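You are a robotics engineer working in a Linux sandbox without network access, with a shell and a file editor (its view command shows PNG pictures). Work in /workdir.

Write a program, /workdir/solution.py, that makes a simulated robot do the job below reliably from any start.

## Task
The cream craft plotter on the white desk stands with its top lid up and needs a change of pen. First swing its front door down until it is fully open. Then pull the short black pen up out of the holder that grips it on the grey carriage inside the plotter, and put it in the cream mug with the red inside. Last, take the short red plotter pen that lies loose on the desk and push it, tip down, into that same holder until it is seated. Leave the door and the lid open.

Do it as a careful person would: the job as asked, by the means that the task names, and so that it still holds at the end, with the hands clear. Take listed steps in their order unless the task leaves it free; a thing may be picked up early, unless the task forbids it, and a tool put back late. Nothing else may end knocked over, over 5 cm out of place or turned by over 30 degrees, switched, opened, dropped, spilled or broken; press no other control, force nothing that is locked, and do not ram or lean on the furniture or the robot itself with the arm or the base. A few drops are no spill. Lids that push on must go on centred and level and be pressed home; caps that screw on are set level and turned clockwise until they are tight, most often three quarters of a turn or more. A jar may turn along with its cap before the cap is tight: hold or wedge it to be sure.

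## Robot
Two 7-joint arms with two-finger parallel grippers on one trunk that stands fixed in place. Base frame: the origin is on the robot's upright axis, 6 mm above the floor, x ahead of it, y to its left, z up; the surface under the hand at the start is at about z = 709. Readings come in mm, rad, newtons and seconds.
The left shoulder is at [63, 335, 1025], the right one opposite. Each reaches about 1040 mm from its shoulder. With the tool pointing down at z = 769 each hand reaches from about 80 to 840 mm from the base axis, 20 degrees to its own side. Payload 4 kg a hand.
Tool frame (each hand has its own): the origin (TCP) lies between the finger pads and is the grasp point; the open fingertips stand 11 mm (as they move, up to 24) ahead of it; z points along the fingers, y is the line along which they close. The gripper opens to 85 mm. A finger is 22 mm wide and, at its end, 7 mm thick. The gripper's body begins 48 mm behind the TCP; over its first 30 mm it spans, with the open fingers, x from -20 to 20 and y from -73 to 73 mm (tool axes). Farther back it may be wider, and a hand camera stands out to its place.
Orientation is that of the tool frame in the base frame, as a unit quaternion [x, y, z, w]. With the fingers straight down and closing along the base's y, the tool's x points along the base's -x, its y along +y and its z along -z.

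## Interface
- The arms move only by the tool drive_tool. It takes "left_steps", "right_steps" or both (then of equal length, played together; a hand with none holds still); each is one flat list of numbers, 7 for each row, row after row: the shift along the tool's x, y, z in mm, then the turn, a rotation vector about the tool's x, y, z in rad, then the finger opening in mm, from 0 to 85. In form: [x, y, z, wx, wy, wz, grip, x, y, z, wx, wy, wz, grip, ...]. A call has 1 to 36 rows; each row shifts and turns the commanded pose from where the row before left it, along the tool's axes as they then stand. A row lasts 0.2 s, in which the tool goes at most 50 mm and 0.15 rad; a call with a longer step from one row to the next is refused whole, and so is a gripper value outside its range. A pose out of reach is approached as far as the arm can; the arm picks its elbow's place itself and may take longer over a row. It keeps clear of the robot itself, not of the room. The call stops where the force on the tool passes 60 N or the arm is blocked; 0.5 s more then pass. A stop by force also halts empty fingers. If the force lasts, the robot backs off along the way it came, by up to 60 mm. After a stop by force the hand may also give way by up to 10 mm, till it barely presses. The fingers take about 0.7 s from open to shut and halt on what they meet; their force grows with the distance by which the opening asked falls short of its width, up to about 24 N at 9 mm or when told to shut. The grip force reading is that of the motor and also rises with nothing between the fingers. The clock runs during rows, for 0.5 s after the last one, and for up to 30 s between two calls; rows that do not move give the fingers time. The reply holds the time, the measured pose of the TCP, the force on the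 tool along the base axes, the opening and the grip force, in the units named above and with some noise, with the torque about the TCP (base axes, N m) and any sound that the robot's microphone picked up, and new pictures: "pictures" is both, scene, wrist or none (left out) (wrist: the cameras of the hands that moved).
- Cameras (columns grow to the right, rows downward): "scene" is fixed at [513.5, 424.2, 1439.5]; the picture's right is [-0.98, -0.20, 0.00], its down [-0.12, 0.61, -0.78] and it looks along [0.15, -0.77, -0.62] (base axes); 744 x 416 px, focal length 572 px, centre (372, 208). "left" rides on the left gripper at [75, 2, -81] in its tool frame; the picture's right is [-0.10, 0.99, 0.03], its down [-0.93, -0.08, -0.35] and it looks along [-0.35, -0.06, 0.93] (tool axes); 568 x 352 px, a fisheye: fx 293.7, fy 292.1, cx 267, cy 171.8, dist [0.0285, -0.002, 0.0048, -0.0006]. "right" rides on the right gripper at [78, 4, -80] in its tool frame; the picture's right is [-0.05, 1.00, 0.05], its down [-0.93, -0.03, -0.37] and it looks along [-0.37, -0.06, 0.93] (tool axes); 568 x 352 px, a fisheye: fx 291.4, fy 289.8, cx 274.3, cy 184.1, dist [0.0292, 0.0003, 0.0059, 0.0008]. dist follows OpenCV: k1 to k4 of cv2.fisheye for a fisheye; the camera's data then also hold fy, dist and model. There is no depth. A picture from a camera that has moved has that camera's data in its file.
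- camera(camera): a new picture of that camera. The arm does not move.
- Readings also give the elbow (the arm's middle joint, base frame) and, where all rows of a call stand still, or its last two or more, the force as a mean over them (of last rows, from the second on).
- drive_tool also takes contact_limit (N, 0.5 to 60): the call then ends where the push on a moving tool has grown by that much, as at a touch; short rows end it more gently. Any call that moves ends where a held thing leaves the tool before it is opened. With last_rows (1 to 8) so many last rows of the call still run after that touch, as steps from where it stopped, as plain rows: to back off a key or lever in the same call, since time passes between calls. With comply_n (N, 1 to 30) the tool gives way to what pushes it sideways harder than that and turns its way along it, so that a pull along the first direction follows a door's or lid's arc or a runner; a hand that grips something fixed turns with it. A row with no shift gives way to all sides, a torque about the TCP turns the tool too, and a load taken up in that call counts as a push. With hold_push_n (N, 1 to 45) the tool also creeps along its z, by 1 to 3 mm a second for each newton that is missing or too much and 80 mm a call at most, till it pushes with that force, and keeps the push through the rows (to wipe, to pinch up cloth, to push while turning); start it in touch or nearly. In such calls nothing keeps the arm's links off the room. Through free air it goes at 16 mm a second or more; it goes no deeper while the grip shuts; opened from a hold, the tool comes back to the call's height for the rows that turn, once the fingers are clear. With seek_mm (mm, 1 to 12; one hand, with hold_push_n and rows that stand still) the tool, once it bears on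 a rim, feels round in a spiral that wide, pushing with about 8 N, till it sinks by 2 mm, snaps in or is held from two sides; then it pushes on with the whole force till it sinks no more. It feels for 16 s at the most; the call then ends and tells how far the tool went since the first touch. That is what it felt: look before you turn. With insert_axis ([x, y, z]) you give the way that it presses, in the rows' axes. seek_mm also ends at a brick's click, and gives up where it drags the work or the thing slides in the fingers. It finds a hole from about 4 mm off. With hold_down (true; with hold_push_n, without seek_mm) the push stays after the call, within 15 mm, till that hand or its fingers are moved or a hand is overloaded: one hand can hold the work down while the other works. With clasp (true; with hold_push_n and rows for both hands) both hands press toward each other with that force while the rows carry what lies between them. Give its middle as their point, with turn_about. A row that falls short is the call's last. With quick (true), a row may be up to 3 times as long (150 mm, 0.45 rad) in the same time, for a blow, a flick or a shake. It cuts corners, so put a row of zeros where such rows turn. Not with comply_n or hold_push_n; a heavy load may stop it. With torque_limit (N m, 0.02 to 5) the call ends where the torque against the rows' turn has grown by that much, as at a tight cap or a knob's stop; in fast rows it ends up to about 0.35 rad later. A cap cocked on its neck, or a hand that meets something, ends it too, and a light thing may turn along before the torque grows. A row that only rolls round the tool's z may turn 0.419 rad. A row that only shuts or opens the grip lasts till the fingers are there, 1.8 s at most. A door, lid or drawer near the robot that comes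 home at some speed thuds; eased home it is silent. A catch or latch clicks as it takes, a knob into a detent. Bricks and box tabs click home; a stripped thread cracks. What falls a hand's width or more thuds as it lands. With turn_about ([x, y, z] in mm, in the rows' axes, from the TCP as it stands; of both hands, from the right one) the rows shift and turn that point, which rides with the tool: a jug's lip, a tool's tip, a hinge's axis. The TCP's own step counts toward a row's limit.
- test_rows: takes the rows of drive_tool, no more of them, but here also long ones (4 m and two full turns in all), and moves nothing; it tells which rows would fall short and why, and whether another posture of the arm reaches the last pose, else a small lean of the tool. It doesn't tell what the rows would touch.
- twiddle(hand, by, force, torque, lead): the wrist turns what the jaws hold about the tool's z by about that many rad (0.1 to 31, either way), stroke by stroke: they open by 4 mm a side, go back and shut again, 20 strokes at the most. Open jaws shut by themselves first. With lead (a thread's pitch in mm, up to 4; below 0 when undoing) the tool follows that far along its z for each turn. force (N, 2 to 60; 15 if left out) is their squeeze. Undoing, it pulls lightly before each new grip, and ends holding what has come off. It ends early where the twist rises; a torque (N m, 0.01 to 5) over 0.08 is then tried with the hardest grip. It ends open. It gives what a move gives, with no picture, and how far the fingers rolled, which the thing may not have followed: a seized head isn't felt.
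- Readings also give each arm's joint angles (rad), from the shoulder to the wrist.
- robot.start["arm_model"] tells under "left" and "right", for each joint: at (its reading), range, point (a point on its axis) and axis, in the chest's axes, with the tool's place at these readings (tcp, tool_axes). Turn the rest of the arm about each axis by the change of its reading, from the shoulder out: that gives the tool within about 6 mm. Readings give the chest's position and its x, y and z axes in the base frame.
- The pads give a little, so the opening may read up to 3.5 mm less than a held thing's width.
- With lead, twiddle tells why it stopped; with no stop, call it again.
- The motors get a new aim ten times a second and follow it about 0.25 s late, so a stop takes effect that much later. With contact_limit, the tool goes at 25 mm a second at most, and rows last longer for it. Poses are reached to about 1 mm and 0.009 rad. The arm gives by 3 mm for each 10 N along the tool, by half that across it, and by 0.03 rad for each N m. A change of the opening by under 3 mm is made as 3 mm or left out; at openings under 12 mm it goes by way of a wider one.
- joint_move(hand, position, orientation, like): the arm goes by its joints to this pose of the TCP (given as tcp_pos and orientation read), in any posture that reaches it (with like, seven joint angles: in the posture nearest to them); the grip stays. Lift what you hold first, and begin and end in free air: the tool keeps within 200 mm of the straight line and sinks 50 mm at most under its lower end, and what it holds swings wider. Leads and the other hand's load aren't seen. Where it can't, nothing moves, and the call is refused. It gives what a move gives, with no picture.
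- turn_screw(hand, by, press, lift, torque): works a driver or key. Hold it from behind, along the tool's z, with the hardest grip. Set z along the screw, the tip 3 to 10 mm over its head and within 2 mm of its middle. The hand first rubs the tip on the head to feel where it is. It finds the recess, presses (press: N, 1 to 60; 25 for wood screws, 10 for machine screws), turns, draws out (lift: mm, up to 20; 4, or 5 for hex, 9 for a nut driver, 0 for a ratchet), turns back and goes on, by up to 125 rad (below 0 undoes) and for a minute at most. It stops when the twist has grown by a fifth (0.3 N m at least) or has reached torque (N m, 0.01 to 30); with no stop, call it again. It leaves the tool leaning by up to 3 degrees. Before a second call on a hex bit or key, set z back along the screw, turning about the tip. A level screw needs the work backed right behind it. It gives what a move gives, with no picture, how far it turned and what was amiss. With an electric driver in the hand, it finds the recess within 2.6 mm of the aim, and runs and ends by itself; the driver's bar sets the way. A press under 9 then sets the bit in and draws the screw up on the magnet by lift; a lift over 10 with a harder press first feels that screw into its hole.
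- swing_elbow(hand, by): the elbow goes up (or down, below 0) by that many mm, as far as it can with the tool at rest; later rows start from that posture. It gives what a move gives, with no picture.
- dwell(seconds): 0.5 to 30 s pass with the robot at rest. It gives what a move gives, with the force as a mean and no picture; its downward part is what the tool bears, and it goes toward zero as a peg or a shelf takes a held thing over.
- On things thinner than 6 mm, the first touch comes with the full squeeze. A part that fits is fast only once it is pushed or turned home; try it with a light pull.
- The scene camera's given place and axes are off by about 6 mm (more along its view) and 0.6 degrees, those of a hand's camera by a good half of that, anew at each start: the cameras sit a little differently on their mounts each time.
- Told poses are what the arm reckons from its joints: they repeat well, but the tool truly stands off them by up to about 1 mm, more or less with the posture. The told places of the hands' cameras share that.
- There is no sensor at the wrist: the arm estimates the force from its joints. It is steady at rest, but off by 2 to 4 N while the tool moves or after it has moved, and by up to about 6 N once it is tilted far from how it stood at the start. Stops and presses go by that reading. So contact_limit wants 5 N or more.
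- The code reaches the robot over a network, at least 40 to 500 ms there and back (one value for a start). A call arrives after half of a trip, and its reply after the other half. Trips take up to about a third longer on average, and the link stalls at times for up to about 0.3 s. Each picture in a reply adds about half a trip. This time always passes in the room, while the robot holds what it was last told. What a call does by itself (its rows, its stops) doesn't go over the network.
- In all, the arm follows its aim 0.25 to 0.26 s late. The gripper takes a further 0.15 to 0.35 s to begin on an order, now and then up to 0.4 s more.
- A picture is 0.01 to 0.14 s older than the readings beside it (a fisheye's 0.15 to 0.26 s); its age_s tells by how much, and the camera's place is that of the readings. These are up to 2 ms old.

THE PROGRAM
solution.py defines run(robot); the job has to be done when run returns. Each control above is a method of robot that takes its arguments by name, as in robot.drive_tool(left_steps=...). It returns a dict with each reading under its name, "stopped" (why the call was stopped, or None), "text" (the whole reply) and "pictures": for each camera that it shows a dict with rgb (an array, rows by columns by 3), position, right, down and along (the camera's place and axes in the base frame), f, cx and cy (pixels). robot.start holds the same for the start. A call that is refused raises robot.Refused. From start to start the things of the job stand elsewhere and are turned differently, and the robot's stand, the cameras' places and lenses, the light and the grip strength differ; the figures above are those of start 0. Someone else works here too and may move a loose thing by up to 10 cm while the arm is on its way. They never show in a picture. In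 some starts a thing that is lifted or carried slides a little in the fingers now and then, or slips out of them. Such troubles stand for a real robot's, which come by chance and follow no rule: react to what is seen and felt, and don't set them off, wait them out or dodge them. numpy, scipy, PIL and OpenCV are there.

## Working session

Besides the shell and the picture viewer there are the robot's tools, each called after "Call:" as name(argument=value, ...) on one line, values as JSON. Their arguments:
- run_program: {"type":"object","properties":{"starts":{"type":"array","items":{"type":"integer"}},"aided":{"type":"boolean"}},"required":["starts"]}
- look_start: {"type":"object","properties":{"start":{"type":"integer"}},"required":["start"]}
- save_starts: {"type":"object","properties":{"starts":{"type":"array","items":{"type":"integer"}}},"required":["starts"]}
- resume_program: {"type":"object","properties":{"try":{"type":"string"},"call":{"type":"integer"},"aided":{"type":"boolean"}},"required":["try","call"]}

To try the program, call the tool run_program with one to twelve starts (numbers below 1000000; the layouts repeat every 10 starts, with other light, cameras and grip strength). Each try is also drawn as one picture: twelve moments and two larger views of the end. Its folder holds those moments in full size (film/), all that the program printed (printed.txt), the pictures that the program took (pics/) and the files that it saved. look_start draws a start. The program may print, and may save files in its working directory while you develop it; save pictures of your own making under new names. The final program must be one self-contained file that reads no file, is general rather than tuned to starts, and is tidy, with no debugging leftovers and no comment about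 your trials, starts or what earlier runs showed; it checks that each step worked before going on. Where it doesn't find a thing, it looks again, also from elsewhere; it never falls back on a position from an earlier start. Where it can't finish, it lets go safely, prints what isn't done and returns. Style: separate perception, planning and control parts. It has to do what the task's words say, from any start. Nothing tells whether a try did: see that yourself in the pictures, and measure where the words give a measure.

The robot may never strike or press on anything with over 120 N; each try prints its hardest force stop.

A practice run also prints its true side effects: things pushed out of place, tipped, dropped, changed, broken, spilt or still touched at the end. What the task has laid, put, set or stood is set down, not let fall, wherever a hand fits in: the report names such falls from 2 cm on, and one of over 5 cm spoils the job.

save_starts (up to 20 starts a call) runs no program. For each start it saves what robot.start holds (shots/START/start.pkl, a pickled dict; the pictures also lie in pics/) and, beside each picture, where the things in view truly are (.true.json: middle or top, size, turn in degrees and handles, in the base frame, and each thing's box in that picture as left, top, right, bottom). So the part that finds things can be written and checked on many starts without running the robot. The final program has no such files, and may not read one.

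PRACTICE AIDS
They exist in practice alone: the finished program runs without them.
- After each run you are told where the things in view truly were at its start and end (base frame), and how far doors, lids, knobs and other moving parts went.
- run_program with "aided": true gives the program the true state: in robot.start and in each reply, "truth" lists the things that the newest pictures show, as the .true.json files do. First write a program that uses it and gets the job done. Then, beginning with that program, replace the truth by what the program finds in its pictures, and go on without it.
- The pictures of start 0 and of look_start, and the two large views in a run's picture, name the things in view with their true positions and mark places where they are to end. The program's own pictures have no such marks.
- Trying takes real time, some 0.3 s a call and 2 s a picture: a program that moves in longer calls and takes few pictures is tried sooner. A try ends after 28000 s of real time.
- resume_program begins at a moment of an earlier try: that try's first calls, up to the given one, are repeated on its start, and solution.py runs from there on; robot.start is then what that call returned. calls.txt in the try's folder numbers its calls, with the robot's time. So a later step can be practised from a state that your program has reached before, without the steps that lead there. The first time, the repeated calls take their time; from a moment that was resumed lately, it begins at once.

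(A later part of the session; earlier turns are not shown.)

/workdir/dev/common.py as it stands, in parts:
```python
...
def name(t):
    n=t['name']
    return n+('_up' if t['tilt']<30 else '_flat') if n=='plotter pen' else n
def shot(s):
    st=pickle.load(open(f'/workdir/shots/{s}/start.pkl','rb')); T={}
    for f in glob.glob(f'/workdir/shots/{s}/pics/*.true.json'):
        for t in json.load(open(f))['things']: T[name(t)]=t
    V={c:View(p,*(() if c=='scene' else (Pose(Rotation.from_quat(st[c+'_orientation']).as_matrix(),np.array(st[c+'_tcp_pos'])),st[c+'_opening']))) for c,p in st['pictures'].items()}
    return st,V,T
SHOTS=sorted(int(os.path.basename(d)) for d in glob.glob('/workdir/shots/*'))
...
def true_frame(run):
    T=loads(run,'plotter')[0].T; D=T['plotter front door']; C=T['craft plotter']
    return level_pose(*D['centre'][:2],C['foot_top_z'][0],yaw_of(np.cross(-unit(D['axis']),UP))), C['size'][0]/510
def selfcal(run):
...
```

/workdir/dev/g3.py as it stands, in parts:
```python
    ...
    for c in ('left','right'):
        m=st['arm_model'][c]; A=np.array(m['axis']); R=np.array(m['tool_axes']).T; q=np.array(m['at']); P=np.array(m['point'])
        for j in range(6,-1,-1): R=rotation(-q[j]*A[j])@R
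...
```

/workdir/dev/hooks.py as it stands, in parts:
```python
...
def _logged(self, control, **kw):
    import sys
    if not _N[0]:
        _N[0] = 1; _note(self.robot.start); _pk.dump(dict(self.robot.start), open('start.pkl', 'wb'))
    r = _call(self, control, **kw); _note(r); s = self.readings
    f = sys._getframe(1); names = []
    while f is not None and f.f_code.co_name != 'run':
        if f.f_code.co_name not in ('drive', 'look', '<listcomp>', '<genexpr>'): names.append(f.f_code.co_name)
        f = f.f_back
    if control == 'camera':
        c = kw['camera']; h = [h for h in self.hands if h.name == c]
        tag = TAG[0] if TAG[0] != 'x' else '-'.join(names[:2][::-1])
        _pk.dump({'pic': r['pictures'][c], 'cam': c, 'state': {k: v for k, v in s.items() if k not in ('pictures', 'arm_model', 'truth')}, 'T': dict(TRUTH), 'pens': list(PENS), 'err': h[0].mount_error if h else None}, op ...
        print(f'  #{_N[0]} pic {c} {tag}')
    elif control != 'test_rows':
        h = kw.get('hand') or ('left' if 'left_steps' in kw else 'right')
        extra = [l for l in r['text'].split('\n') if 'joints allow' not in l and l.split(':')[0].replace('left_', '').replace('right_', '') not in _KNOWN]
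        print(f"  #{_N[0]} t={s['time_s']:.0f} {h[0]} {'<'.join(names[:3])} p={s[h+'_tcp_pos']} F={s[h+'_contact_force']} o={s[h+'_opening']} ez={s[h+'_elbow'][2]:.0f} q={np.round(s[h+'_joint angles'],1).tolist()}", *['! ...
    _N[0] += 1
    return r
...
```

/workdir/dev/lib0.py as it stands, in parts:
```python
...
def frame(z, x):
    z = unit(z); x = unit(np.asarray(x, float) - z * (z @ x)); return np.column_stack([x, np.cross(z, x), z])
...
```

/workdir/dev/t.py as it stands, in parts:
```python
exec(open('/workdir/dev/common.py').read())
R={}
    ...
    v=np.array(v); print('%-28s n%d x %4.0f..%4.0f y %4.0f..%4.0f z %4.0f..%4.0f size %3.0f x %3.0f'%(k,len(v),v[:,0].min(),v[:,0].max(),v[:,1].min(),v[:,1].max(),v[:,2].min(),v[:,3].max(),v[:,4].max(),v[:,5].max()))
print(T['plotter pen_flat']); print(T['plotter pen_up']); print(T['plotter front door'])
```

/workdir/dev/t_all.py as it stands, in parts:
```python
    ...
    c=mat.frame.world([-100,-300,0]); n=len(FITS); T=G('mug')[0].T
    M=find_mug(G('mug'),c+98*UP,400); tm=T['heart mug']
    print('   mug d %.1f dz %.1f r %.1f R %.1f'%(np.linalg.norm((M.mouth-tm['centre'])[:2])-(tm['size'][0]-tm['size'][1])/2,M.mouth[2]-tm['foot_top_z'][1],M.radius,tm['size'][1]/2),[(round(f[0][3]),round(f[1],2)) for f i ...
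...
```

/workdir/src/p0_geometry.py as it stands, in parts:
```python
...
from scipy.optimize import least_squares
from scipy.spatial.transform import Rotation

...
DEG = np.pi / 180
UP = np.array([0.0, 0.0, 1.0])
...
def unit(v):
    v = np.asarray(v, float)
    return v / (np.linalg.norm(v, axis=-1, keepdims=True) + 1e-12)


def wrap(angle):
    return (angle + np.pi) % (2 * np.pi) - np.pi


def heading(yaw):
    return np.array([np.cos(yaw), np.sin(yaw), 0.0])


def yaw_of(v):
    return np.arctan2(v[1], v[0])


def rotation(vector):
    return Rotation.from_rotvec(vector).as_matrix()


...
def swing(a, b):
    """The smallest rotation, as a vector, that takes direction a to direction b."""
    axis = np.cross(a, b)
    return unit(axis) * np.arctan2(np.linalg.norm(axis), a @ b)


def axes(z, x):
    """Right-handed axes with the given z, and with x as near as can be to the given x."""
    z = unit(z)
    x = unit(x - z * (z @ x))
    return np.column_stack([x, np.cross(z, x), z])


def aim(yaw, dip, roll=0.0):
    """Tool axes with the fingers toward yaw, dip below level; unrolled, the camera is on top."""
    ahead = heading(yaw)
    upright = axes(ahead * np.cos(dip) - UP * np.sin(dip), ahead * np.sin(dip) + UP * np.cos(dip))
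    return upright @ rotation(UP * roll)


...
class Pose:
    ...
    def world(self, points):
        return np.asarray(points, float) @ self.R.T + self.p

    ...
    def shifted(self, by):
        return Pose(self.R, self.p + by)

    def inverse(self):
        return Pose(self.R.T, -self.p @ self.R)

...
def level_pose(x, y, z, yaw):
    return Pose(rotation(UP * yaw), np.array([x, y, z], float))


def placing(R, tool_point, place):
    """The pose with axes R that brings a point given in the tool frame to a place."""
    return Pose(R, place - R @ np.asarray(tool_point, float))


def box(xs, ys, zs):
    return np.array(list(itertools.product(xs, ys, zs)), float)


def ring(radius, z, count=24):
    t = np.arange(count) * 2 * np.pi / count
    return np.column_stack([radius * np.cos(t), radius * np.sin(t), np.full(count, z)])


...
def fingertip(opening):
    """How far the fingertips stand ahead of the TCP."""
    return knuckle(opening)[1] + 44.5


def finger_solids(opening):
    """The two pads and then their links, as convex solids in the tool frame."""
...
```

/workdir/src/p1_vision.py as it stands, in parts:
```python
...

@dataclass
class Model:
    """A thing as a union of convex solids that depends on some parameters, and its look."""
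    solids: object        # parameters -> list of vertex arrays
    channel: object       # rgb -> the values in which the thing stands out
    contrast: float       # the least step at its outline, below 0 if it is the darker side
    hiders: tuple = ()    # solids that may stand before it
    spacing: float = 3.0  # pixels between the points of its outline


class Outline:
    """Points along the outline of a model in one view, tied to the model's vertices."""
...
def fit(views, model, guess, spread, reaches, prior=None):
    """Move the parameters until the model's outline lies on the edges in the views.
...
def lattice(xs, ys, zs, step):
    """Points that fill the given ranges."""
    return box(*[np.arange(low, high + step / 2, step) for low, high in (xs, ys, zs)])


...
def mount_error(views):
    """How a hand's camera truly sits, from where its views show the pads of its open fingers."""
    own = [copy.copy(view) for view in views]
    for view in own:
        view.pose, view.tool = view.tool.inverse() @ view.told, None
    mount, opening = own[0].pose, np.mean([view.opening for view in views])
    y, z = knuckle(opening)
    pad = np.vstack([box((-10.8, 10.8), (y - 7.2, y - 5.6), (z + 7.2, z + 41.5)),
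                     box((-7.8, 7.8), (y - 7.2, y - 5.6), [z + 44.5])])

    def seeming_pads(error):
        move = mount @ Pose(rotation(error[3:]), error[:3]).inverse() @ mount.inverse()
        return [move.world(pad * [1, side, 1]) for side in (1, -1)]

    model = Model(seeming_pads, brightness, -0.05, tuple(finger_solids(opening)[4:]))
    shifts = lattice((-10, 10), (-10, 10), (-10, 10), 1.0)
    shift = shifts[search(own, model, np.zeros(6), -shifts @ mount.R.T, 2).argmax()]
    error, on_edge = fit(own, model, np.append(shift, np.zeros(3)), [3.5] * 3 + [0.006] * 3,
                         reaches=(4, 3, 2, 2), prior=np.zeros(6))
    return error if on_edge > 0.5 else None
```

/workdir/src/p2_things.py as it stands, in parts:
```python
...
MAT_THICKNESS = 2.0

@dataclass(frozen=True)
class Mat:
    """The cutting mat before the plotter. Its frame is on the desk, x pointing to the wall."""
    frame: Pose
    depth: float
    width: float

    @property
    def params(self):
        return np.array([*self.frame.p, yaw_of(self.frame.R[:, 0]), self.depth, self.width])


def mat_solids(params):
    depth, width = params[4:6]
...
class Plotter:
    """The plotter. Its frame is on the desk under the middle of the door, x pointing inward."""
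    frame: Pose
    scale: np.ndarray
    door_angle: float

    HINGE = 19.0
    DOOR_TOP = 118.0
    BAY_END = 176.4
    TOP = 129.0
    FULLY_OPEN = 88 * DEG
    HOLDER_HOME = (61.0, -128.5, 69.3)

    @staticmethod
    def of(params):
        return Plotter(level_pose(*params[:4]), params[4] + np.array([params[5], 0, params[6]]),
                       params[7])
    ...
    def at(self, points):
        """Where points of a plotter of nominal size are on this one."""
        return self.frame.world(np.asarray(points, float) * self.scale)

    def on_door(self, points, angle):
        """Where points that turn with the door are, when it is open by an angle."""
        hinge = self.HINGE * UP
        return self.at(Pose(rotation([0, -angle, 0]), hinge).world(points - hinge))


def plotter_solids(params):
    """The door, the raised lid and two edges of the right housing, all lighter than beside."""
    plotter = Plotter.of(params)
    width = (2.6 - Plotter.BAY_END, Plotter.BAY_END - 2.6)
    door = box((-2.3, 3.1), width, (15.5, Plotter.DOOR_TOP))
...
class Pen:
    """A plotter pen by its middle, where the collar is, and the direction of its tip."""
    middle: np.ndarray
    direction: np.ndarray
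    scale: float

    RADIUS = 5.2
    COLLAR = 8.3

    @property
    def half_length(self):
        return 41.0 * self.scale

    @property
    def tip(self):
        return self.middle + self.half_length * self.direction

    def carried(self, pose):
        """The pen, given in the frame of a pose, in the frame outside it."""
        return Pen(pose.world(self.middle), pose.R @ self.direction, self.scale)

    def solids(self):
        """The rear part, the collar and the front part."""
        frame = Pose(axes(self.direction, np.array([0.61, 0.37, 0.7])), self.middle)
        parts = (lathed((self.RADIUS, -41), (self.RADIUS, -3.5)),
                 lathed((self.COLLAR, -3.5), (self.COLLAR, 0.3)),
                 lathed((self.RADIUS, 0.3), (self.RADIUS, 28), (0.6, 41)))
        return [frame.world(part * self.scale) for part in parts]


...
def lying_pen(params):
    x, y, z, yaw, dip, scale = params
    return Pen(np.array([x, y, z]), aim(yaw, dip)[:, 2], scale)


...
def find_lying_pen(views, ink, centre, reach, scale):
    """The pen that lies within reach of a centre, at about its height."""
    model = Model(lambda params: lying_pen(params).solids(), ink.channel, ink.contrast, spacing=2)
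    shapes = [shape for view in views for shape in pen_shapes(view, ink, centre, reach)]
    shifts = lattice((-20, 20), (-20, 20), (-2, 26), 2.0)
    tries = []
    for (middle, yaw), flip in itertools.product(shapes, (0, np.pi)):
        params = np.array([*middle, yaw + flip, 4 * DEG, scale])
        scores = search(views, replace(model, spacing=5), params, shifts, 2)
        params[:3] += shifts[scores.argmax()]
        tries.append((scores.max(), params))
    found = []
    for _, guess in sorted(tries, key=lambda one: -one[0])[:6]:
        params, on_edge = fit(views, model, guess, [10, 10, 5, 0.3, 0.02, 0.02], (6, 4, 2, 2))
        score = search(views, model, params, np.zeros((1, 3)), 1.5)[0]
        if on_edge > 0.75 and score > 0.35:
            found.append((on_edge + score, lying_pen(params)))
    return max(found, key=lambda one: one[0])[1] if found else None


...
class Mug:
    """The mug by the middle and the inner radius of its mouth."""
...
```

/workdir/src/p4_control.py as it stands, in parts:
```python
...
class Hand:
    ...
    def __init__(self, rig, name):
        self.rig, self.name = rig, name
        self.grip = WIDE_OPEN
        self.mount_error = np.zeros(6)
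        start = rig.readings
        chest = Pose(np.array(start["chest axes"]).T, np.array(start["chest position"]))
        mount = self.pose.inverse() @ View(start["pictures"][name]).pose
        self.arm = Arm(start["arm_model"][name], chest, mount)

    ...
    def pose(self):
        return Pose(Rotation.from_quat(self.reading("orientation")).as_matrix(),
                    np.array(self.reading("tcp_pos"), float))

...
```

View /workdir/dev/o.png

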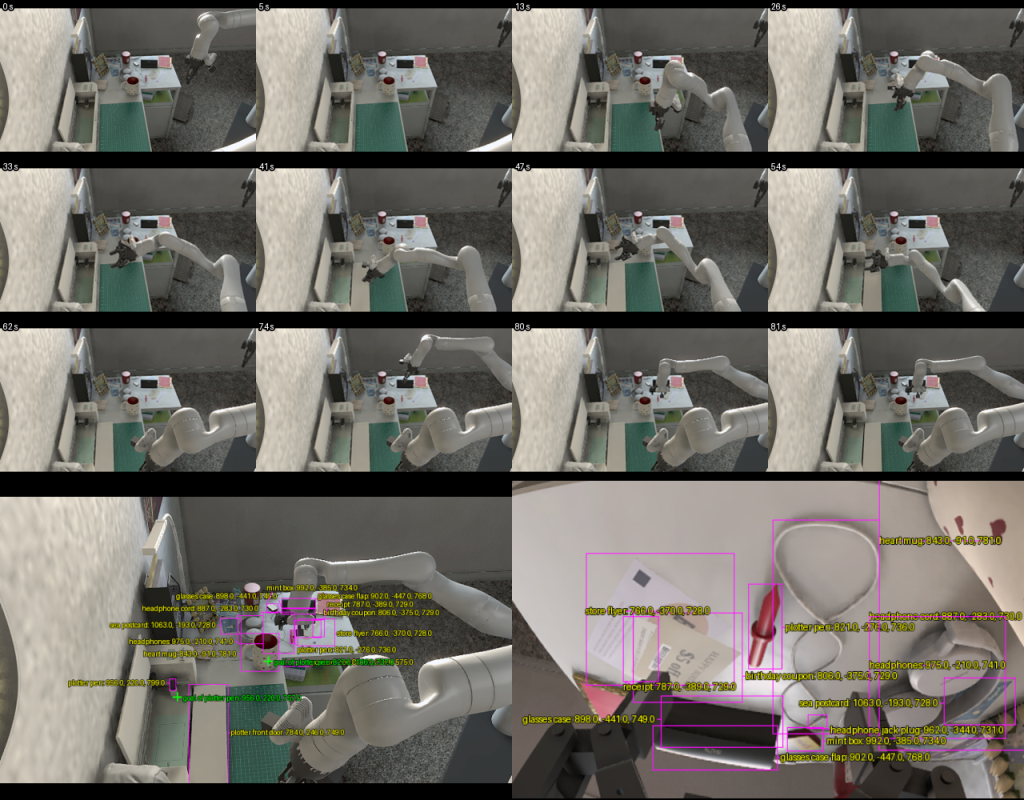

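```bash
cd /workdir && python3 - <<'E'
import re
p='src/p0_geometry.py'; s=open(p).read()
s=s.replace("from scipy.spatial.transform import Rotation","from scipy.spatial import ConvexHull\nfrom scipy.spatial.transform import Rotation")
open(p,'w').write(s)

p='src/p1_vision.py'; s=open(p).read()
s=s.replace('''    own = [copy.copy(view) for view in views]
    for view in own:
        view.pose, view.tool = view.tool.inverse() @ view.told, None
    mount, opening = own[0].pose, np.mean([view.opening for view in views])
''','''    mounts = [view.tool.inverse() @ view.told for view in views]
    mount = Pose(Rotation.from_matrix([one.R for one in mounts]).mean().as_matrix(),
                 np.mean([one.p for one in mounts], axis=0))
    own = [copy.copy(view) for view in views]
    for view in own:
        view.pose, view.tool = mount, None
    opening = np.mean([view.opening for view in views])
''')
open(p,'w').write(s)

p='src/p2_things.py'; s=open(p).read()
s=s.replace('''    RADIUS = 5.2
    COLLAR = 8.3
''','''    RADIUS = 5.2
    COLLAR = 8.3
    LYING_DIP = -4.5 * DEG
''')
s=s.replace("shifts = lattice((-20, 20), (-20, 20), (-2, 26), 2.0)","shifts = lattice((-20, 20), (-20, 20), (0, 0), 1.5)")
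s=s.replace("params = np.array([*middle, yaw + flip, 4 * DEG, scale])","params = np.array([*middle, yaw + flip, Pen.LYING_DIP, scale])")
s=s.replace("fit(views, model, guess, [10, 10, 5, 0.3, 0.02, 0.02], (6, 4, 2, 2))","fit(views, model, guess, [10, 10, 0.3, 0.3, 0.01, 0.03], (6, 4, 2, 2))")
s=s.replace('"""The pen that lies within reach of a centre, at about its height."""','"""The pen that lies within reach of a centre, with its middle at that height."""')
s=s.replace('''        return self.at(Pose(rotation([0, -angle, 0]), hinge).world(points - hinge))
''','''        return self.at(Pose(rotation([0, -angle, 0]), hinge).world(points - hinge))

    def bears(self, point):
        """Whether the point is over the bed or the open door, and so not over the desk."""
        x, y, _ = self.frame.local(point) / self.scale
        return x > self.HINGE - self.DOOR_TOP and abs(y) < self.BAY_END
''')
s=s.replace('''    HINGE = 19.0
''','''    HINGE = 19.0
    BED = 22.0
''')
s+='''

@dataclass
class Scene:
    """What is known of the workplace so far."""
    mat: Mat
    plotter: Plotter
    holder: np.ndarray = None
    mug: Mug = None

'''
open(p,'w').write(s)
E
cat > src/p3_planning.py <<'E'

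# ======================================================================================
# Planning: reach, clearance and routes
# ======================================================================================

TRAVEL_GAP = 20.0


class Arm:
    """What an arm can reach with its elbow up, and how its camera sits on the tool."""

    def __init__(self, model, chest, mount):
        joints = np.array([*model["point"][1::2], model["tcp"]])
        self.shoulder, self.mount = chest.world(joints[0]), mount
        limbs = np.diff(joints, axis=0)
        self.upper, self.lower, self.hand = np.linalg.norm(limbs, axis=1)
        self.roll_signs = np.sign(np.sum(limbs[1:] * model["axis"][4::2], axis=1))

    def forearm(self, pose):
        """The forearm's frame at the wrist: z points along it and x to its upper side."""
        wrist = pose.world([0, 0, -self.hand])
        stretch = np.linalg.norm(wrist - self.shoulder)
        cosine = (self.lower**2 + stretch**2 - self.upper**2) / (2 * self.lower * stretch)
        slope = rotation([0, -np.arccos(np.clip(cosine, -1, 1)), 0])
        return Pose(axes(wrist - self.shoulder, UP) @ slope, wrist)

    def posture(self, pose):
        """The wrist's distance from the shoulder, its bend and its twist."""
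        forearm = self.forearm(pose)
        bend = swing(forearm.R[:, 2], pose.R[:, 2])
        twist = yaw_of((rotation(bend) @ forearm.R).T @ pose.R[:, 0])
        return np.linalg.norm(forearm.p - self.shoulder), np.linalg.norm(bend), twist

    def strain(self, pose):
        """How near the pose is to the limits of the arm, which lie at 1."""
        stretch, bend, twist = self.posture(pose)
        slack = self.upper + self.lower - stretch
        return max(abs(slack - 230) / 218, bend / (108 * DEG), abs(twist) / (145 * DEG))

    def path(self, poses, step, turn_step):
        """The poses that follow the first, a step apart, rolling the way the wrist allows."""
        steps = []
        for a, b in zip(poses, poses[1:]):
            turn = swing(a.R[:, 2], b.R[:, 2])
            twist = self.posture(b)[2] - self.posture(a)[2]
            roll = twist + wrap(yaw_of((rotation(turn) @ a.R).T @ b.R[:, 0]) - twist)
            count = 1 + int(max(np.linalg.norm(b.p - a.p) / step,
                                np.linalg.norm([*turn, roll]) / turn_step))
            steps += [Pose(rotation(share * turn) @ a.R @ rotation(share * roll * UP),
                           a.p + share * (b.p - a.p)) for share in np.arange(1, count + 1) / count]
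        return steps

    def limb_points(self, pose):
        """Points on the wrist and on the forearm, with the elbow either up or half way down."""
        forearm = self.forearm(pose)
        sunk = Pose(axes(forearm.p - self.shoulder, UP), forearm.p)
        limb = np.vstack([ring(52, z, 8) for z in np.arange(45, -self.lower, -35)])
        return np.vstack([forearm.world(limb), sunk.world(limb)])

    @property
    def rest(self):
        """A pose high up on the arm's own side, out of the way of the other one."""
        return Pose(aim(0.0, 90 * DEG), self.shoulder * [1, 1.3, 1] + [270, 0, 105])


@functools.lru_cache(maxsize=None)
def hand_points(opening):
    """Points on the edges of the fingers, the gripper and the camera, in the tool frame."""
    solids = finger_solids(opening) + [
        box((-20, 20), (-64, 64), (-78, -52)), box((-60, 0), (-30, 30), (-120, -80)),
        box((0, 100), (-28, 28), (-112, -68))]
    points = [ring(45, z, 16) for z in range(-80, -310, -15)]
    for solid in solids:
        for a, b, _ in solid[ConvexHull(solid).simplices]:
            points += [solid, np.linspace(a, b, 2 + int(np.linalg.norm(b - a) / 5))]
    return np.unique(np.round(np.vstack(points), 1), axis=0)


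def block(frame, xs, ys, zs, margin):
    """An obstacle, as a function that tells how far some points keep from it."""
    low, high = np.array([xs, ys, zs], float).T

    def gap(points):
        local = frame.local(points)
        return np.maximum(low - local, local - high).max(1).min() - margin
    return gap


def tube(top, inner, outer, margin):
    def gap(points):
        radius = np.linalg.norm((points - top)[:, :2], axis=1)
        return np.max([inner - radius, radius - outer, points[:, 2] - top[2]], 0).min() - margin
    return gap


def obstacles(scene):
    """All that the arms keep clear of, by name. The desk's ends count as full of tall things."""
    plotter, far, end = scene.plotter, 2000, Plotter.BAY_END

    def part(xs, ys, zs, margin, frame=plotter.frame):
        return block(frame, *np.array([xs, ys, zs]) * plotter.scale[:, None], margin)

    hinge = Pose(plotter.frame.R @ rotation([0, -plotter.door_angle, 0]),
                 plotter.at(Plotter.HINGE * UP))
    holder = Pose(plotter.frame.R,
                  plotter.at(Plotter.HOLDER_HOME) if scene.holder is None else scene.holder)
    found = {
        "desk": part((-far, far), (-far, far), (-far, 0), 0),
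        "bed": part((0, 150), (-end, end), (0, Plotter.BED), 0),
        "door": part((-3, 3), (-end, end), (0, Plotter.DOOR_TOP - Plotter.HINGE), 0, hinge),
        "lid": part((120, far), (-end, end), (0, 260), 4),
        "right housing": part((-4, far), (-265, -end), (0, Plotter.TOP), 5),
        "keys": part((2, 50), (-255, -end - 4), (0, Plotter.TOP + 5), 8),
        "left housing": part((-4, far), (end, 250), (0, Plotter.TOP), 5),
        "tools": part((45, far), (end, 240), (0, 185), 5),
        "slider": part((-10.7, 10.7), (-35.4, -10.7), (-40, 15.8), 1.5, holder),
        "bar": part((-50, 60), (-33, -16), (-40, 9), 1.5, holder),
        "wall": part((170, far), (-far, far), (0, far), 0),
        "lamp": part((-30, far), (-far, 0), (420, far), 0),
        "left end": part((-30, far), (235, far), (0, 310), 0),
        "right end": part((0, far), (-far, -320), (0, far), 0),
        "right corner": part((-130, far), (-far, -440), (0, 200), 0),
        "side desk's end": part((-far, far), (-far, -560), (0, 90), 0),
        "trunk": tube(far * UP, -far, 190, 0)}
    if scene.mug is None:
        found["mug"] = part((-far, far), (-far, -215), (0, 110), 0)
    else:
        mouth, radius = scene.mug.mouth, scene.mug.radius
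        found["mug"] = tube(mouth, radius, radius + 5, 4)
        found["mug's handle"] = tube(mouth - 8 * UP, radius, radius + 48, 0)
    return found


class Planner:
    """Chooses poses and routes for an arm, with its jaws so far open and a pen in them or not."""

    def __init__(self, arm, scene, opening, held=None):
        self.arm, self.scene, self.obstacles = arm, scene, obstacles(scene)
        self.points = np.vstack([hand_points(round(opening)), *(held.solids() if held else [])])

    def gap(self, pose, ignored=()):
        points = np.vstack([pose.world(self.points), self.arm.limb_points(pose)])
        return min(gap(points) for name, gap in self.obstacles.items() if name not in ignored)

    def best(self, options, ignored=(), gap=0.0):
        """The cheapest option that is in reach and clear, as its cost and its poses, or None."""
        rated = [(cost + 2 * max(map(self.arm.strain, poses)) ** 8, poses)
                 for cost, poses in options]
        for cost, poses in sorted(rated, key=lambda one: one[0]):
            if all(self.arm.strain(pose) < 1 and self.gap(pose, ignored) >= gap for pose in poses):
                path = self.arm.path(poses, 15, 0.2)
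                if all(self.gap(pose, ignored) >= gap for pose in path):
                    return cost, poses
        return None

    def routes(self, start, goal):
        """The clear ways to a goal as lists of poses, shortest first."""
        def raised(pose, height):
            return pose.shifted(UP * max(0, self.scene.mat.frame.p[2] + height - pose.p[2]))

        direct = self.arm.path([start, goal], 20, 0.1)
        half = direct[len(direct) // 2]
        inward = half.shifted(110 * unit((self.arm.shoulder - half.p) * [1, 1, 0]))
        over_mat = Pose(half.R, np.append(self.scene.mat.frame.p[:2], half.p[2]))
        ways = [[start, goal]]
        for height, via in itertools.product((0, 90, 140, 190, 260, 340), (half, inward, over_mat)):
            up, via, over = (raised(pose, height) for pose in (start, via, goal))
            ways += [[start, *between, goal]
                     for between in ([via], [up, via], [via, over], [up, via, over])]
        gap = min(TRAVEL_GAP, self.gap(start), self.gap(goal)) - 1
        strain = max(1.0, self.arm.strain(start)) + 0.02
        for way in sorted(ways, key=lambda way: len(way) + sum(
                np.linalg.norm(b.p - a.p) for a, b in zip(way, way[1:]))):
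            path = self.arm.path(way, 20, 0.12)
            if (all(self.arm.strain(pose) < strain for pose in path)
                    and all(self.gap(pose) >= gap for pose in path)):
                yield way[1:]

E
cat > src/p3b_plans.py <<'E'

# ======================================================================================
# Planning: the options for each step, each a cost and the poses to go through
# ======================================================================================

WIDE_OPEN = 85.0
AROUND_PEN = 22.0
ON_PEN = 2 * Pen.RADIUS
PRY_OPENING = 40.0
SURFACES = ("desk", "bed", "door")


def viewpoints(arm, target, yaw, dip, distance, freedom):
    """Poses from which the camera faces a target, turned by up to freedom from a yaw."""
    for turn, tilt, back in itertools.product(np.linspace(-1, 1, 9), (0, -8, 8, -16, 16, -28),
                                              (0, -30, 40, 90)):
        R = aim(yaw + turn * freedom, dip + tilt * DEG)
        cost = abs(turn) + abs(tilt) / 12 + abs(back) / 50
        yield cost, [placing(R, arm.mount.world([0, 0, distance + back]), target)]


def door_pries(plotter):
    """Lever the door off its catch, so that the plotter isn't dragged along with it.

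    One finger goes behind the door's left end and the other before the housing beside it,
    and the hand turns about that one. The poses: above, set, turned, pulled back and lifted.
    """
    R = aim(plotter.yaw + 10 * DEG, 50 * DEG, 130 * DEG)
    pivot = [-11, PRY_OPENING / 2, fingertip(PRY_OPENING)]
    place = plotter.at([0, Plotter.BAY_END, Plotter.DOOR_TOP]) + plotter.frame.R @ [-1, 15, -26]
    begun, turned = (placing(rotation(-angle * DEG * UP) @ R, pivot, place) for angle in (0, 25))
    pulled = turned.shifted(plotter.frame.R @ [-50, 0, -16])
    poses = [begun.shifted(70 * UP), begun, turned, pulled, pulled.shifted(80 * UP)]
    for flip in (0, 1):
        yield flip, [pose @ level_pose(0, 0, 0, flip * np.pi) for pose in poses]


def door_sweeps(plotter):
    """Bring the free door down with the shut fingertips on its inner face, from above."""
    angles = np.linspace(plotter.door_angle - 18 * DEG, Plotter.FULLY_OPEN + 3 * DEG, 9)
    for turn, y in itertools.product((0, -20, 20), (0, 70)):
        R = aim(plotter.yaw + turn * DEG, 50 * DEG)
        poses = [placing(R, [-11, 0, fingertip(0)], plotter.on_door(np.array([3, y, 96]), angle))
                 for angle in angles]
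        yield abs(turn) / 20 + y / 100, [poses[0].shifted(70 * UP), *poses]


def gripped(slant, inset, depth, scale):
    """A pen in the tool frame, across the pads with its tip away from the camera.

    The slant turns the tip to the front. The pads' middle is inset from the pen's rear end,
    and there the fingertips reach past its axis by the depth.
    """
    direction = np.array([-np.cos(slant), 0.0, np.sin(slant)])
    held = Pen((fingertip(ON_PEN) - depth) * UP, direction, scale)
    return replace(held, middle=held.middle + (held.half_length - inset) * direction)


def holder_turns(plotter):
    """The costs and yaws of reaching into the bay; the right housing is close to the holder."""
    return [(abs(turn + 25) / 25, plotter.yaw + turn * DEG) for turn in range(-50, 21, 5)]


def holder_pulls(plotter, holder, pen):
    """Take a standing pen by its top. The poses: before it, on it, lifted and drawn back."""
    for (cost, yaw), slant in itertools.product(holder_turns(plotter), (25, 15, 5)):
        held = gripped(slant * DEG, 8.0, 10.0, pen.scale)
        on = placing(aim(yaw, slant * DEG), held.middle, pen.middle)
        lifted = on.shifted((holder[2] + 18 - pen.tip[2]) * UP)
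        back = -70 * heading(yaw)
        yield cost + (25 - slant) / 10, [on.shifted(back + 15 * UP), on, lifted, lifted.shifted(back)]


def upright(held, yaw):
    """Tool axes that point toward a yaw and let the held pen hang tip down."""
    return aim(yaw, np.arctan2(held.direction[2], -held.direction[0]))


def insertions(plotter, holder, held):
    """Put the held pen into the holder. The poses: before it, over it and as deep as can be."""
    for (cost, yaw), short in itertools.product(holder_turns(plotter), (3, 6, 9, 12, 16, 20)):
        R = upright(held, yaw)
        over = placing(R, held.tip, holder + 10 * UP)
        yield cost + short / 10, [over.shifted(15 * UP - 70 * heading(yaw)), over,
                                  placing(R, held.middle, holder + short * UP)]


def presses(plotter, holder, pen):
    """Push a standing pen home with the shut fingers. The poses: before it, over it and home."""
    for cost, yaw in holder_turns(plotter):
        over, home = (placing(aim(yaw, 10 * DEG), [-11, 0, 12], middle + pen.half_length * UP)
                      for middle in (pen.middle + 10 * UP, holder))
        yield cost, [over.shifted(15 * UP - 60 * heading(yaw)), over, home]


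def desk_grasps(pen, slants):
    """Take a lying pen by its rear part. The poses: well above it, just above it and on it."""
    along = axes(pen.direction, UP)
    for slant in slants:
        held = gripped(slant * DEG, 14.0, 4.5, pen.scale)
        on = placing(along @ axes(held.direction, -UP).T, held.middle, pen.middle)
        tips = on.world(finger_solids(AROUND_PEN)[0])
        on = on.shifted((pen.middle[2] - Pen.COLLAR * pen.scale - tips[:, 2].min()) * UP)
        yield 6 * abs(np.sin(slant * DEG)), [on.shifted(125 * UP), on.shifted(35 * UP), on]


def layings(scene, held, yaw):
    """Lay the held pen on the mat with its tip toward a yaw. The poses: above it and down."""
    R = axes(heading(yaw), UP) @ axes(held.direction, -UP).T
    for x, y in itertools.product((-45, -20), (-40, 20, -100, 80)):
        spot = scene.mat.frame.world([x, y, MAT_THICKNESS + Pen.COLLAR * held.scale])
        down = placing(R, held.middle, spot)
        tips = scene.mat.frame.local(down.world(finger_solids(ON_PEN)[0]))
        down = down.shifted(max(0, MAT_THICKNESS - tips[:, 2].min()) * UP)
        yield np.hypot(x + 45, y + 40) / 100, [down.shifted(45 * UP), down]


def mug_lowerings(arm, scene, held):
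    """Lean the held pen in the mug with its tip low. The poses: above the rim and inside."""
    mug = scene.mug
    floor = np.append(mug.mouth[:2], scene.mat.frame.p[2] + Mug.FLOOR)
    for turn, lean, inward, height in itertools.product(
            (0, -30, 30), range(5, 46, 10), (8, 16, 24), (0, 5, 12, 20)):
        yaw = yaw_of(mug.mouth - arm.shoulder) + turn * DEG
        R = upright(held, yaw) @ rotation([0, -lean * DEG, 0])
        inside = placing(R, held.tip, floor + height * UP - (mug.radius - inward) * heading(yaw))
        above = inside.shifted((mug.mouth[2] - floor[2] + 25 - height) * UP)
        yield abs(turn) / 60 + height / 4 - lean / 20 + abs(inward - 16) / 30, [above, inside]

E
cat > dev/t_plan.py <<'E'
exec(open('/workdir/dev/common.py').read())
def truth_scene(s):
    st,V,T=shot(s)
    D=T['plotter front door']; n=np.cross(-unit(D['axis']),UP); z=D['pivot'][2]-19; sc=(D['centre'][2]-z)/67.6
    P=Plotter(level_pose(*D['centre'][:2],z,yaw_of(n)),np.ones(3)*sc,0.)
    mat=Mat(P.frame@level_pose(-157,20,0,0),275,410)
    m=T.get('heart mug'); mug=m and Mug(np.array([*m['centre'][:2],m['foot_top_z'][1]])+P.frame.R[:,0]*22,m['size'][1]/2-4)
    chest=Pose(np.array(st['chest axes']).T,np.array(st['chest position']))
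    arms={c:Arm(st['arm_model'][c],chest,V[c].tool.inverse()@V[c].pose) for c in ('left','right')}
    return st,V,T,Scene(mat,P,P.at(Plotter.HOLDER_HOME),mug),arms
if __name__=='__main__':
  print(len(hand_points(22)))
  seen=set()
  for s in SHOTS:
    try: st,V,T,S,arms=truth_scene(s)
    except KeyError: continue
    if s%10 in seen or S.mug is None or 'plotter pen_flat' not in T: continue
    seen.add(s%10); P=S.plotter; So=replace(S,plotter=replace(P,door_angle=88*DEG)); H=S.holder; pen=Pen(H,-UP,P.scale[1])
    for c,a in arms.items():
        t=time.time(); o=[]
        def sh(n,r,f=None): o.append(n+' '+('--' if r is None else '%.1f'%r[0]+(f(r[1]) if f else '')))
        yd=lambda p:'(%d,%d)'%(round(wrap(yaw_of(p.R[:,2])-P.yaw)/DEG),round(-np.arcsin(p.R[2,2])/DEG))
        tw=a.posture(V[c].tool)[2]; ref=a.roll_signs@np.array(st[c+'_joint angles'][4::2]); o.append('tw %4d/%4d'%(tw/DEG,ref/DEG))
        sh('pry',Planner(a,S,60).best(door_pries(P),('door','left housing')),lambda q:'[%d]'%(a.posture(q[1])[2]/DEG))
        sh('swp',Planner(a,S,0).best(door_sweeps(replace(P,door_angle=.1)),('door',)))
        sh('pull',Planner(a,So,22).best(holder_pulls(P,H,pen)),lambda q:yd(q[1]))
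        hr=gripped(0,14,4.5,1); sh('ins',Planner(a,So,22).best(insertions(P,H,hr)),lambda q:yd(q[1])+'%d'%round(q[2].world(hr.middle)[2]-H[2]))
        sh('prs',Planner(a,So,0).best(presses(P,H,pen)),lambda q:yd(q[1]))
        hb=gripped(25*DEG,8,10,1); sh('mug',Planner(a,So,22,hb).best(mug_lowerings(a,So,hb)),lambda q:yd(q[1])+'%d'%round(q[1].world(hb.tip)[2]-P.frame.p[2]-9))
        for sg in (1,-1):
            lp=Pen(np.array(T['plotter pen_flat']['centre']),aim(P.yaw+sg*90*DEG,Pen.LYING_DIP)[:,2],1.)
            sh('g%+d'%sg,Planner(a,So,22).best(desk_grasps(lp,(0,10)),SURFACES))
        print(s%10,c[0],' '.join(o),'t%.1f'%(time.time()-t))
E
python3 dev/t_plan.py
```

```text
1964
0 l tw  137/ 138 pry 1.3[114] swp 0.6 pull 0.3(-25,25) ins 0.5(-25,0)3 prs 0.2(-25,10) mug 1.8(-43,50)12 g+1 -- g-1 -- t0.6
0 r tw -174/-174 pry -- swp 0.6 pull 0.2(-25,25) ins 0.6(-20,0)3 prs 0.2(-25,10) mug 0.8(10,70)12 g+1 0.0 g-1 0.0 t0.6
1 l tw  156/ 161 pry 1.6[115] swp 0.0 pull 0.0(-25,25) ins 0.4(-25,0)3 prs 0.0(-25,10) mug 1.5(-42,60)12 g+1 -- g-1 -- t0.7
1 r tw -159/-158 pry -- swp 0.6 pull 0.3(-20,25) ins 0.8(-20,0)3 prs 0.3(-20,10) mug 1.5(19,60)12 g+1 0.1 g-1 0.0 t0.7
2 l tw -129/-128 pry 0.2[83] swp 0.2 pull 0.1(-25,25) ins 0.4(-25,0)3 prs 0.0(-25,10) mug 5.3(-68,50)20 g+1 -- g-1 -- t0.6
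2 r tw -149/-151 pry -- swp -- pull -- ins -- prs -- mug 3.8(-23,50)20 g+1 -- g-1 2.7 t0.8
3 l tw  153/ 154 pry 1.4[112] swp 0.0 pull 0.0(-25,25) ins 0.4(-25,0)3 prs 0.0(-25,10) mug -0.3(-44,60)5 g+1 -- g-1 -- t0.4
3 r tw -168/-169 pry -- swp 1.4 pull 0.4(-20,25) ins 0.8(-20,0)3 prs 0.4(-20,10) mug -0.7(11,70)5 g+1 0.1 g-1 0.0 t0.4
4 l tw  152/ 154 pry 1.6[119] swp 1.1 pull 0.5(-25,25) ins 0.7(-25,0)3 prs 0.3(-25,10) mug 4.1(-34,50)20 g+1 -- g-1 1.4 t0.7
4 r tw -160/-160 pry -- swp -- pull 1.4(-10,25) ins 2.2(-10,0)6 prs 1.3(-10,10) mug 3.5(15,60)20 g+1 0.1 g-1 0.0 t1.0
5 l tw  170/ 172 pry 1.5[117] swp 0.9 pull 0.4(-25,25) ins 0.6(-25,0)3 prs 0.2(-25,10) mug -0.2(-39,60)5 g+1 -- g-1 2.8 t0.4
5 r tw -152/-153 pry -- swp -- pull -- ins -- prs -- mug -0.7(13,70)5 g+1 0.1 g-1 0.0 t0.6
6 l tw  169/ 172 pry 0.1[78] swp 0.8 pull 0.7(-35,25) ins 1.0(-35,0)3 prs 0.5(-30,10) mug -- g+1 -- g-1 -- t0.5
6 r tw -150/-151 pry -- swp -- pull -- ins -- prs -- mug 2.3(-29,50)12 g+1 -- g-1 -- t0.6
7 l tw  171/ 173 pry 1.7[114] swp 0.0 pull 0.0(-25,25) ins 0.4(-25,0)3 prs 0.0(-25,10) mug 1.3(-44,60)12 g+1 -- g-1 -- t0.7
7 r tw -153/-155 pry -- swp -- pull 1.2(-15,25) ins 1.4(-10,0)3 prs 0.9(-10,10) mug 1.3(14,60)12 g+1 0.0 g-1 0.0 t0.7
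8 l tw  161/ 164 pry 1.3[112] swp 0.0 pull 0.0(-25,25) ins 0.4(-25,0)3 prs 0.0(-25,10) mug 1.6(-45,60)12 g+1 -- g-1 -- t0.7
8 r tw -166/-169 pry -- swp -- pull 1.5(-15,25) ins 1.5(-10,0)3 prs 1.0(-10,10) mug 1.5(11,60)12 g+1 0.0 g-1 0.0 t0.7
9 l tw  157/ 158 pry 1.9[119] swp 0.1 pull 0.0(-25,25) ins 0.3(-25,0)3 prs 0.0(-25,10) mug -0.3(-35,60)5 g+1 -- g-1 2.0 t0.4
9 r tw -154/-155 pry -- swp -- pull 0.9(-10,25) ins 1.5(-15,0)3 prs 0.8(-10,10) mug -0.7(19,70)5 g+1 0.1 g-1 0.0 t0.4
```

```bash
cd /workdir && python3 - <<'E'
p='src/p3_planning.py'; s=open(p).read()
s=s.replace('''class Planner:
''','''@dataclass(frozen=True)
class Plan:
    cost: float
    arm: Arm
    poses: list


def cheapest(plans):
    return min(filter(None, plans), key=lambda plan: plan.cost, default=None)


class Planner:
''')
s=s.replace('''"""The cheapest option that is in reach and clear, as its cost and its poses, or None."""''','''"""The plan of the cheapest option that is in reach and clear, or None."""''')
s=s.replace("                    return cost, poses\n","                    return Plan(cost, self.arm, poses)\n")
open(p,'w').write(s)
p='src/p2_things.py'; s=open(p).read()
s=s.replace('''    def carried(self, pose):
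''','''    @property
    def lying_frame(self):
        return Pose(axes(self.direction, UP), self.middle)

    def carried(self, pose):
''')
open(p,'w').write(s)
E
cat > src/p3b_plans.py <<'E'

# ======================================================================================
# Planning: the steps of the job
# ======================================================================================

WIDE_OPEN = 85.0
AROUND_PEN = 22.0
OFF_PEN = 17.0
ON_PEN = 2 * Pen.RADIUS
AROUND_DOOR = 60.0
ON_DOOR = 40.0
SURFACES = ("desk", "bed", "door")
RELAY_COST = 4.0


def plan_look(planner, target, yaw, dip, distance, freedom):
    """A pose from which the camera faces a target, turned by up to freedom from the yaw."""
    options = []
    for turn, tilt, back in itertools.product(np.linspace(-1, 1, 9), (0, -8, 8, -16, 16, -28),
                                              (0, -30, 40, 90)):
        R = aim(yaw + turn * freedom, dip + tilt * DEG)
        pose = placing(R, planner.arm.mount.world([0, 0, distance + back]), target)
        options.append((abs(turn) + abs(tilt) / 12 + abs(back) / 50, [pose]))
    return planner.best(options, gap=12.0)


def plan_pry(arm, scene):
    """Lever the door off its catch, so that the plotter isn't dragged along with it.

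    One finger goes behind the door's left end and the other before the housing beside it,
    and the hand turns about that one. The poses: above, set, turned, pulled back and lifted.
    """
    plotter = scene.plotter
    R = aim(plotter.yaw + 10 * DEG, 50 * DEG, 130 * DEG)
    pivot = [-11, ON_DOOR / 2, fingertip(ON_DOOR)]
    place = plotter.at([0, Plotter.BAY_END, Plotter.DOOR_TOP]) + plotter.frame.R @ [-1, 15, -26]
    begun, turned = (placing(rotation(-angle * DEG * UP) @ R, pivot, place) for angle in (0, 25))
    pulled = turned.shifted(plotter.frame.R @ [-50, 0, -16])
    poses = [begun.shifted(70 * UP), begun, turned, pulled, pulled.shifted(80 * UP)]
    options = [(flip, [pose @ level_pose(0, 0, 0, flip * np.pi) for pose in poses])
               for flip in (0, 1)]
    return Planner(arm, scene, AROUND_DOOR).best(options, ("door", "left housing"))


def plan_sweep(arm, scene):
    """Bring the free door down with the shut fingertips on its inner face, coming from above."""
    plotter, options = scene.plotter, []
    angles = np.linspace(plotter.door_angle - 20 * DEG, Plotter.FULLY_OPEN + 3 * DEG, 9)
    for turn, y in itertools.product((0, -20, 20), (0, 70)):
        R = aim(plotter.yaw + turn * DEG, 50 * DEG)
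        poses = [placing(R, [-11, 0, fingertip(0)], plotter.on_door(np.array([3, y, 96]), angle))
                 for angle in angles]
        options.append((abs(turn) / 20 + y / 100, [poses[0].shifted(70 * UP), *poses]))
    return Planner(arm, scene, 0).best(options, ("door",))


def gripped(slant, inset, depth, scale):
    """A pen in the tool frame, across the pads with its tip away from the camera.

    The slant turns the tip to the front. The pads' middle is inset from the pen's rear end,
    and there the fingertips reach past its axis by the depth.
    """
    direction = np.array([-np.cos(slant), 0.0, np.sin(slant)])
    held = Pen((fingertip(ON_PEN) - depth) * UP, direction, scale)
    return replace(held, middle=held.middle + (held.half_length - inset) * direction)


def upright(held, yaw):
    """Tool axes that point toward a yaw and let the held pen hang tip down."""
    return aim(yaw, np.arctan2(held.direction[2], -held.direction[0]))


def ways_into_bay(scene):
    """The costs and the yaws of reaching for the holder, which is close to the right housing."""
    return [(abs(turn + 25) / 25, scene.plotter.yaw + turn * DEG) for turn in range(-50, 21, 5)]


def plan_pull(arm, scene, pen, slant):
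    """Take the pen out of the holder. The poses: drawn back, lifted, before it and on it."""
    held, options = gripped(slant, 8.0, 8.0, pen.scale), []
    for cost, yaw in ways_into_bay(scene):
        on = placing(upright(held, yaw), held.middle, pen.middle)
        lifted = on.shifted((scene.holder[2] + 16 - pen.tip[2]) * UP)
        options.append((cost, [lifted.shifted(-90 * heading(yaw)), lifted,
                               on.shifted(-60 * on.R[:, 2] + 10 * UP), on]))
    return Planner(arm, scene, AROUND_PEN).best(options)


def desk_grasp(pen, slant):
    """The pose that has the rear part of a lying pen between fingertips that touch the desk."""
    held = gripped(slant, 14.0, 4.5, pen.scale)
    on = placing(pen.lying_frame.R @ axes(held.direction, -UP).T, held.middle, pen.middle)
    lowest = on.world(finger_solids(AROUND_PEN)[0])[:, 2].min()
    return on.shifted((pen.middle[2] - Pen.COLLAR * pen.scale - lowest) * UP)


def plan_pickup(arm, scene, pen, slant):
    """Take a lying pen. The poses: well above it, just above it and on it."""
    on, planner = desk_grasp(pen, slant), Planner(arm, scene, AROUND_PEN)
    cost, poses = 6 * abs(np.sin(slant)), [on.shifted(125 * UP), on.shifted(35 * UP), on]
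    return (planner.best([(cost, poses)], SURFACES)
            or planner.best([(cost + 10, poses)], (*SURFACES, "mug's handle")))


def plan_laying(arm, scene, held, receiver):
    """Lay the held pen on the mat, handy for the receiver. The poses: above it and down."""
    options = []
    for x, y, turn in itertools.product((-45, -20), (-40, 20, -100, 80), range(-120, 121, 30)):
        spot = scene.mat.frame.world([x, y, MAT_THICKNESS + Pen.COLLAR * held.scale])
        yaw = yaw_of(receiver.shoulder - spot) + turn * DEG
        pen = lying_pen([*spot, yaw, Pen.LYING_DIP, held.scale])
        down = placing(pen.lying_frame.R @ axes(held.direction, -UP).T, held.middle, spot)
        lowest = scene.mat.frame.local(down.world(finger_solids(ON_PEN)[0]))[:, 2].min()
        down = down.shifted(max(0, MAT_THICKNESS - lowest) * UP)
        strain = receiver.strain(desk_grasp(pen, 0.0))
        if strain < 0.95:
            cost = RELAY_COST + np.hypot(x + 45, y + 40) / 100 + 2 * strain**4
            options.append((cost, [down.shifted(45 * UP), down]))
    return Planner(arm, scene, AROUND_PEN).best(options, ("desk",))


def plan_lowering(arm, scene, held):
    """Lean the held pen in the mug, as low as the rim lets. The poses: above it and inside."""
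    mug, planner, options = scene.mug, Planner(arm, scene, OFF_PEN, held), []
    floor = np.append(mug.mouth[:2], scene.mat.frame.p[2] + Mug.FLOOR)
    for turn, lean, inward in itertools.product((0, -30, 30), range(5, 46, 10), (8, 16, 24, 40)):
        yaw = yaw_of(mug.mouth - arm.shoulder) + turn * DEG
        R = upright(held, yaw) @ rotation([0, -lean * DEG, 0])
        standing = placing(R, held.tip, floor - (mug.radius - inward) * heading(yaw))
        points = standing.world(planner.points) - mug.mouth
        on_rim = abs(np.linalg.norm(points[:, :2], axis=1) - mug.radius - 2.5) < 6
        drop = 3.5 - points[on_rim, 2].min(initial=3.5)
        if drop < 20:
            above = standing.shifted((mug.mouth[2] - floor[2] + 25) * UP)
            cost = abs(turn) / 90 + drop / 4 + (45 - lean) / 30
            options.append((cost, [above, standing.shifted(drop * UP)]))
    return planner.best(options)


def plan_insertion(arm, scene, held):
    """Put the held pen into the holder. The poses: before it, over it and as deep as can be."""
    options = []
    for (cost, yaw), short in itertools.product(ways_into_bay(scene), (4, 7, 10, 14, 18)):
        R = upright(held, yaw)
        over = placing(R, held.tip, scene.holder + 10 * UP)
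        options.append((cost + short / 10, [over.shifted(15 * UP - 70 * heading(yaw)), over,
                                            placing(R, held.middle, scene.holder + short * UP)]))
    return Planner(arm, scene, AROUND_PEN).best(options) if held.direction[0] < 0 else None


def plan_press(arm, scene, pen):
    """Push the pen home with the shut fingers on its top. The poses: before, over and home."""
    options = []
    for cost, yaw in ways_into_bay(scene):
        over, home = (placing(aim(yaw, 10 * DEG), [-11, 0, 12], middle + pen.half_length * UP)
                      for middle in (pen.middle + 10 * UP, scene.holder))
        options.append((cost, [over.shifted(15 * UP - 60 * heading(yaw)), over, home]))
    return Planner(arm, scene, 0).best(options)


def plan_relay(arm, arms, scene, held, delivery):
    """Lay the held pen down for whichever arm can make the delivery with a new grip."""
    fresh = gripped(15 * DEG, 14.0, 4.5, held.scale)
    receiving = cheapest(delivery(other, scene, fresh) for other in arms)
    return receiving and plan_laying(arm, scene, held, receiving.arm)


def plan_taking(arms, scene, pen, delivery):
    """The arm and the grip that suit both the pen, standing or lying, and its delivery."""
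    if pen.direction[2] < -0.9:
        grasp, slants = plan_pull, (45, 35, 25, 10)
    else:
        grasp, slants = plan_pickup, [end + by for end in (0, 180) for by in range(-30, 31, 10)]
    plans = []
    for taking in sorted(filter(None, [grasp(arm, scene, pen, slant * DEG)
                                       for arm in arms for slant in slants]),
                         key=lambda plan: plan.cost):
        if plans and taking.cost > cheapest(plans).cost:
            break
        held = pen.carried(taking.poses[-1].inverse())
        then = (delivery(taking.arm, scene, held)
                or plan_relay(taking.arm, arms, scene, held, delivery))
        if then:
            plans.append(replace(taking, cost=taking.cost + then.cost))
    return cheapest(plans)

E
sed -i 's/found\["mug"\] = tube(mouth, radius, radius + 5, 4)/found["mug"] = tube(mouth, radius, radius + 5, 3)/; s/found\["mug"\] = part((-far, far), (-far, -215), (0, 110), 0)/found["mug"] = part((-far, far), (-far, far), (0, 110), 0)/' src/p3_planning.py
python3 - <<'E'
p='/workdir/dev/t_plan.py'; s=open(p).read()
s=s[:s.index("    for c,a in arms.items():")]+'''    t=time.time(); o=[]; A=list(arms.values()); nm=lambda r:'LR'[A.index(r.arm)]
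    yd=lambda p:'(%d,%d)'%(round(wrap(yaw_of(p.R[:,2])-P.yaw)/DEG),round(-np.arcsin(p.R[2,2])/DEG))
    r=plan_pry(A[0],S); o.append('pry %.1f %s'%(r.cost,[int(A[0].posture(p)[0]) for p in r.poses]))
    for nme,p,dl in [('black',pen,plan_lowering)]+[('red%+d'%sg,Pen(np.array(T['plotter pen_flat']['centre']),aim(P.yaw+sg*90*DEG,Pen.LYING_DIP)[:,2],1.),plan_insertion) for sg in (1,-1)]:
        o.append('| '+nme)
        for k in range(3):
            r=plan_taking(A,So,p,dl)
            if not r: o.append('NONE'); break
            h=p.carried(r.poses[-1].inverse()); o.append(nm(r)+'%d'%round(np.arctan2(h.direction[2],-h.direction[0])/DEG)+' %.1f'%r.cost)
            d=dl(r.arm,So,h)
            if d: o.append(yd(d.poses[-1])+'tip%d'%round(d.poses[-1].world(h.tip)[2]-P.frame.p[2]-9)); break
            p=h.carried(plan_relay(r.arm,A,So,h,dl).poses[-1])
    print(s%10,' '.join(o),'t%.1f'%(time.time()-t))
'''
open(p,'w').write(s)
E
python3 dev/t_plan.py
```

```text
1964
0 pry 1.3 [636, 628, 608, 557, 566] | black R25 0.2 (10,70)tip0 | red+1 R0 0.8 (-20,0)tip24 | red-1 R0 0.7 (-20,0)tip24 t2.0
1 pry 1.6 [572, 566, 553, 503, 508] | black L35 0.9 (-42,70)tip2 | red+1 R0 1.0 (-20,0)tip22 | red-1 R0 0.9 (-20,0)tip22 t2.3
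2 pry 0.2 [545, 533, 464, 428, 443] | black L25 4.9 (-68,40)tip14 | red+1 R-30 9.3 L0 0.6 (-25,0)tip25 | red-1 R160 7.2 L0 0.8 (-25,0)tip25 t5.6
3 pry 1.4 [551, 540, 522, 471, 483] | black R25 0.4 (11,70)tip0 | red+1 R0 0.9 (-20,0)tip24 | red-1 R0 0.9 (-20,0)tip24 t2.4
4 pry 1.6 [663, 656, 646, 595, 603] | black R35 3.7 (15,70)tip5 | red+1 R0 2.1 (-10,0)tip24 | red-1 R0 2.0 (-10,0)tip24 t4.9
5 pry 1.5 [653, 645, 632, 581, 590] | black L25 0.9 (-39,60)tip0 | red+1 R170 6.6 L0 1.1 (-25,0)tip24 | red-1 L10 3.3 (-25,10)tip24 t17.4
6 pry 0.1 [589, 581, 504, 475, 484] | black L25 6.1 (-72,40)tip11 | red+1 R-30 19.8 L0 1.4 (-35,0)tip23 | red-1 R160 17.6 L0 2.0 (-35,0)tip23 t6.7
7 pry 1.7 [547, 539, 525, 474, 483] | black L35 0.5 (-44,70)tip0 | red+1 R0 1.5 (-10,0)tip23 | red-1 R0 1.5 (-10,0)tip23 t3.9
8 pry 1.3 [576, 568, 548, 498, 507] | black L35 1.2 (-45,60)tip2 | red+1 R0 1.7 (-10,0)tip23 | red-1 R0 1.7 (-10,0)tip23 t3.6
9 pry 1.9 [605, 594, 588, 537, 549] | black L25 0.5 (-35,60)tip0 | red+1 R0 1.4 (-10,0)tip25 | red-1 R0 1.3 (-10,0)tip25 t3.6
```

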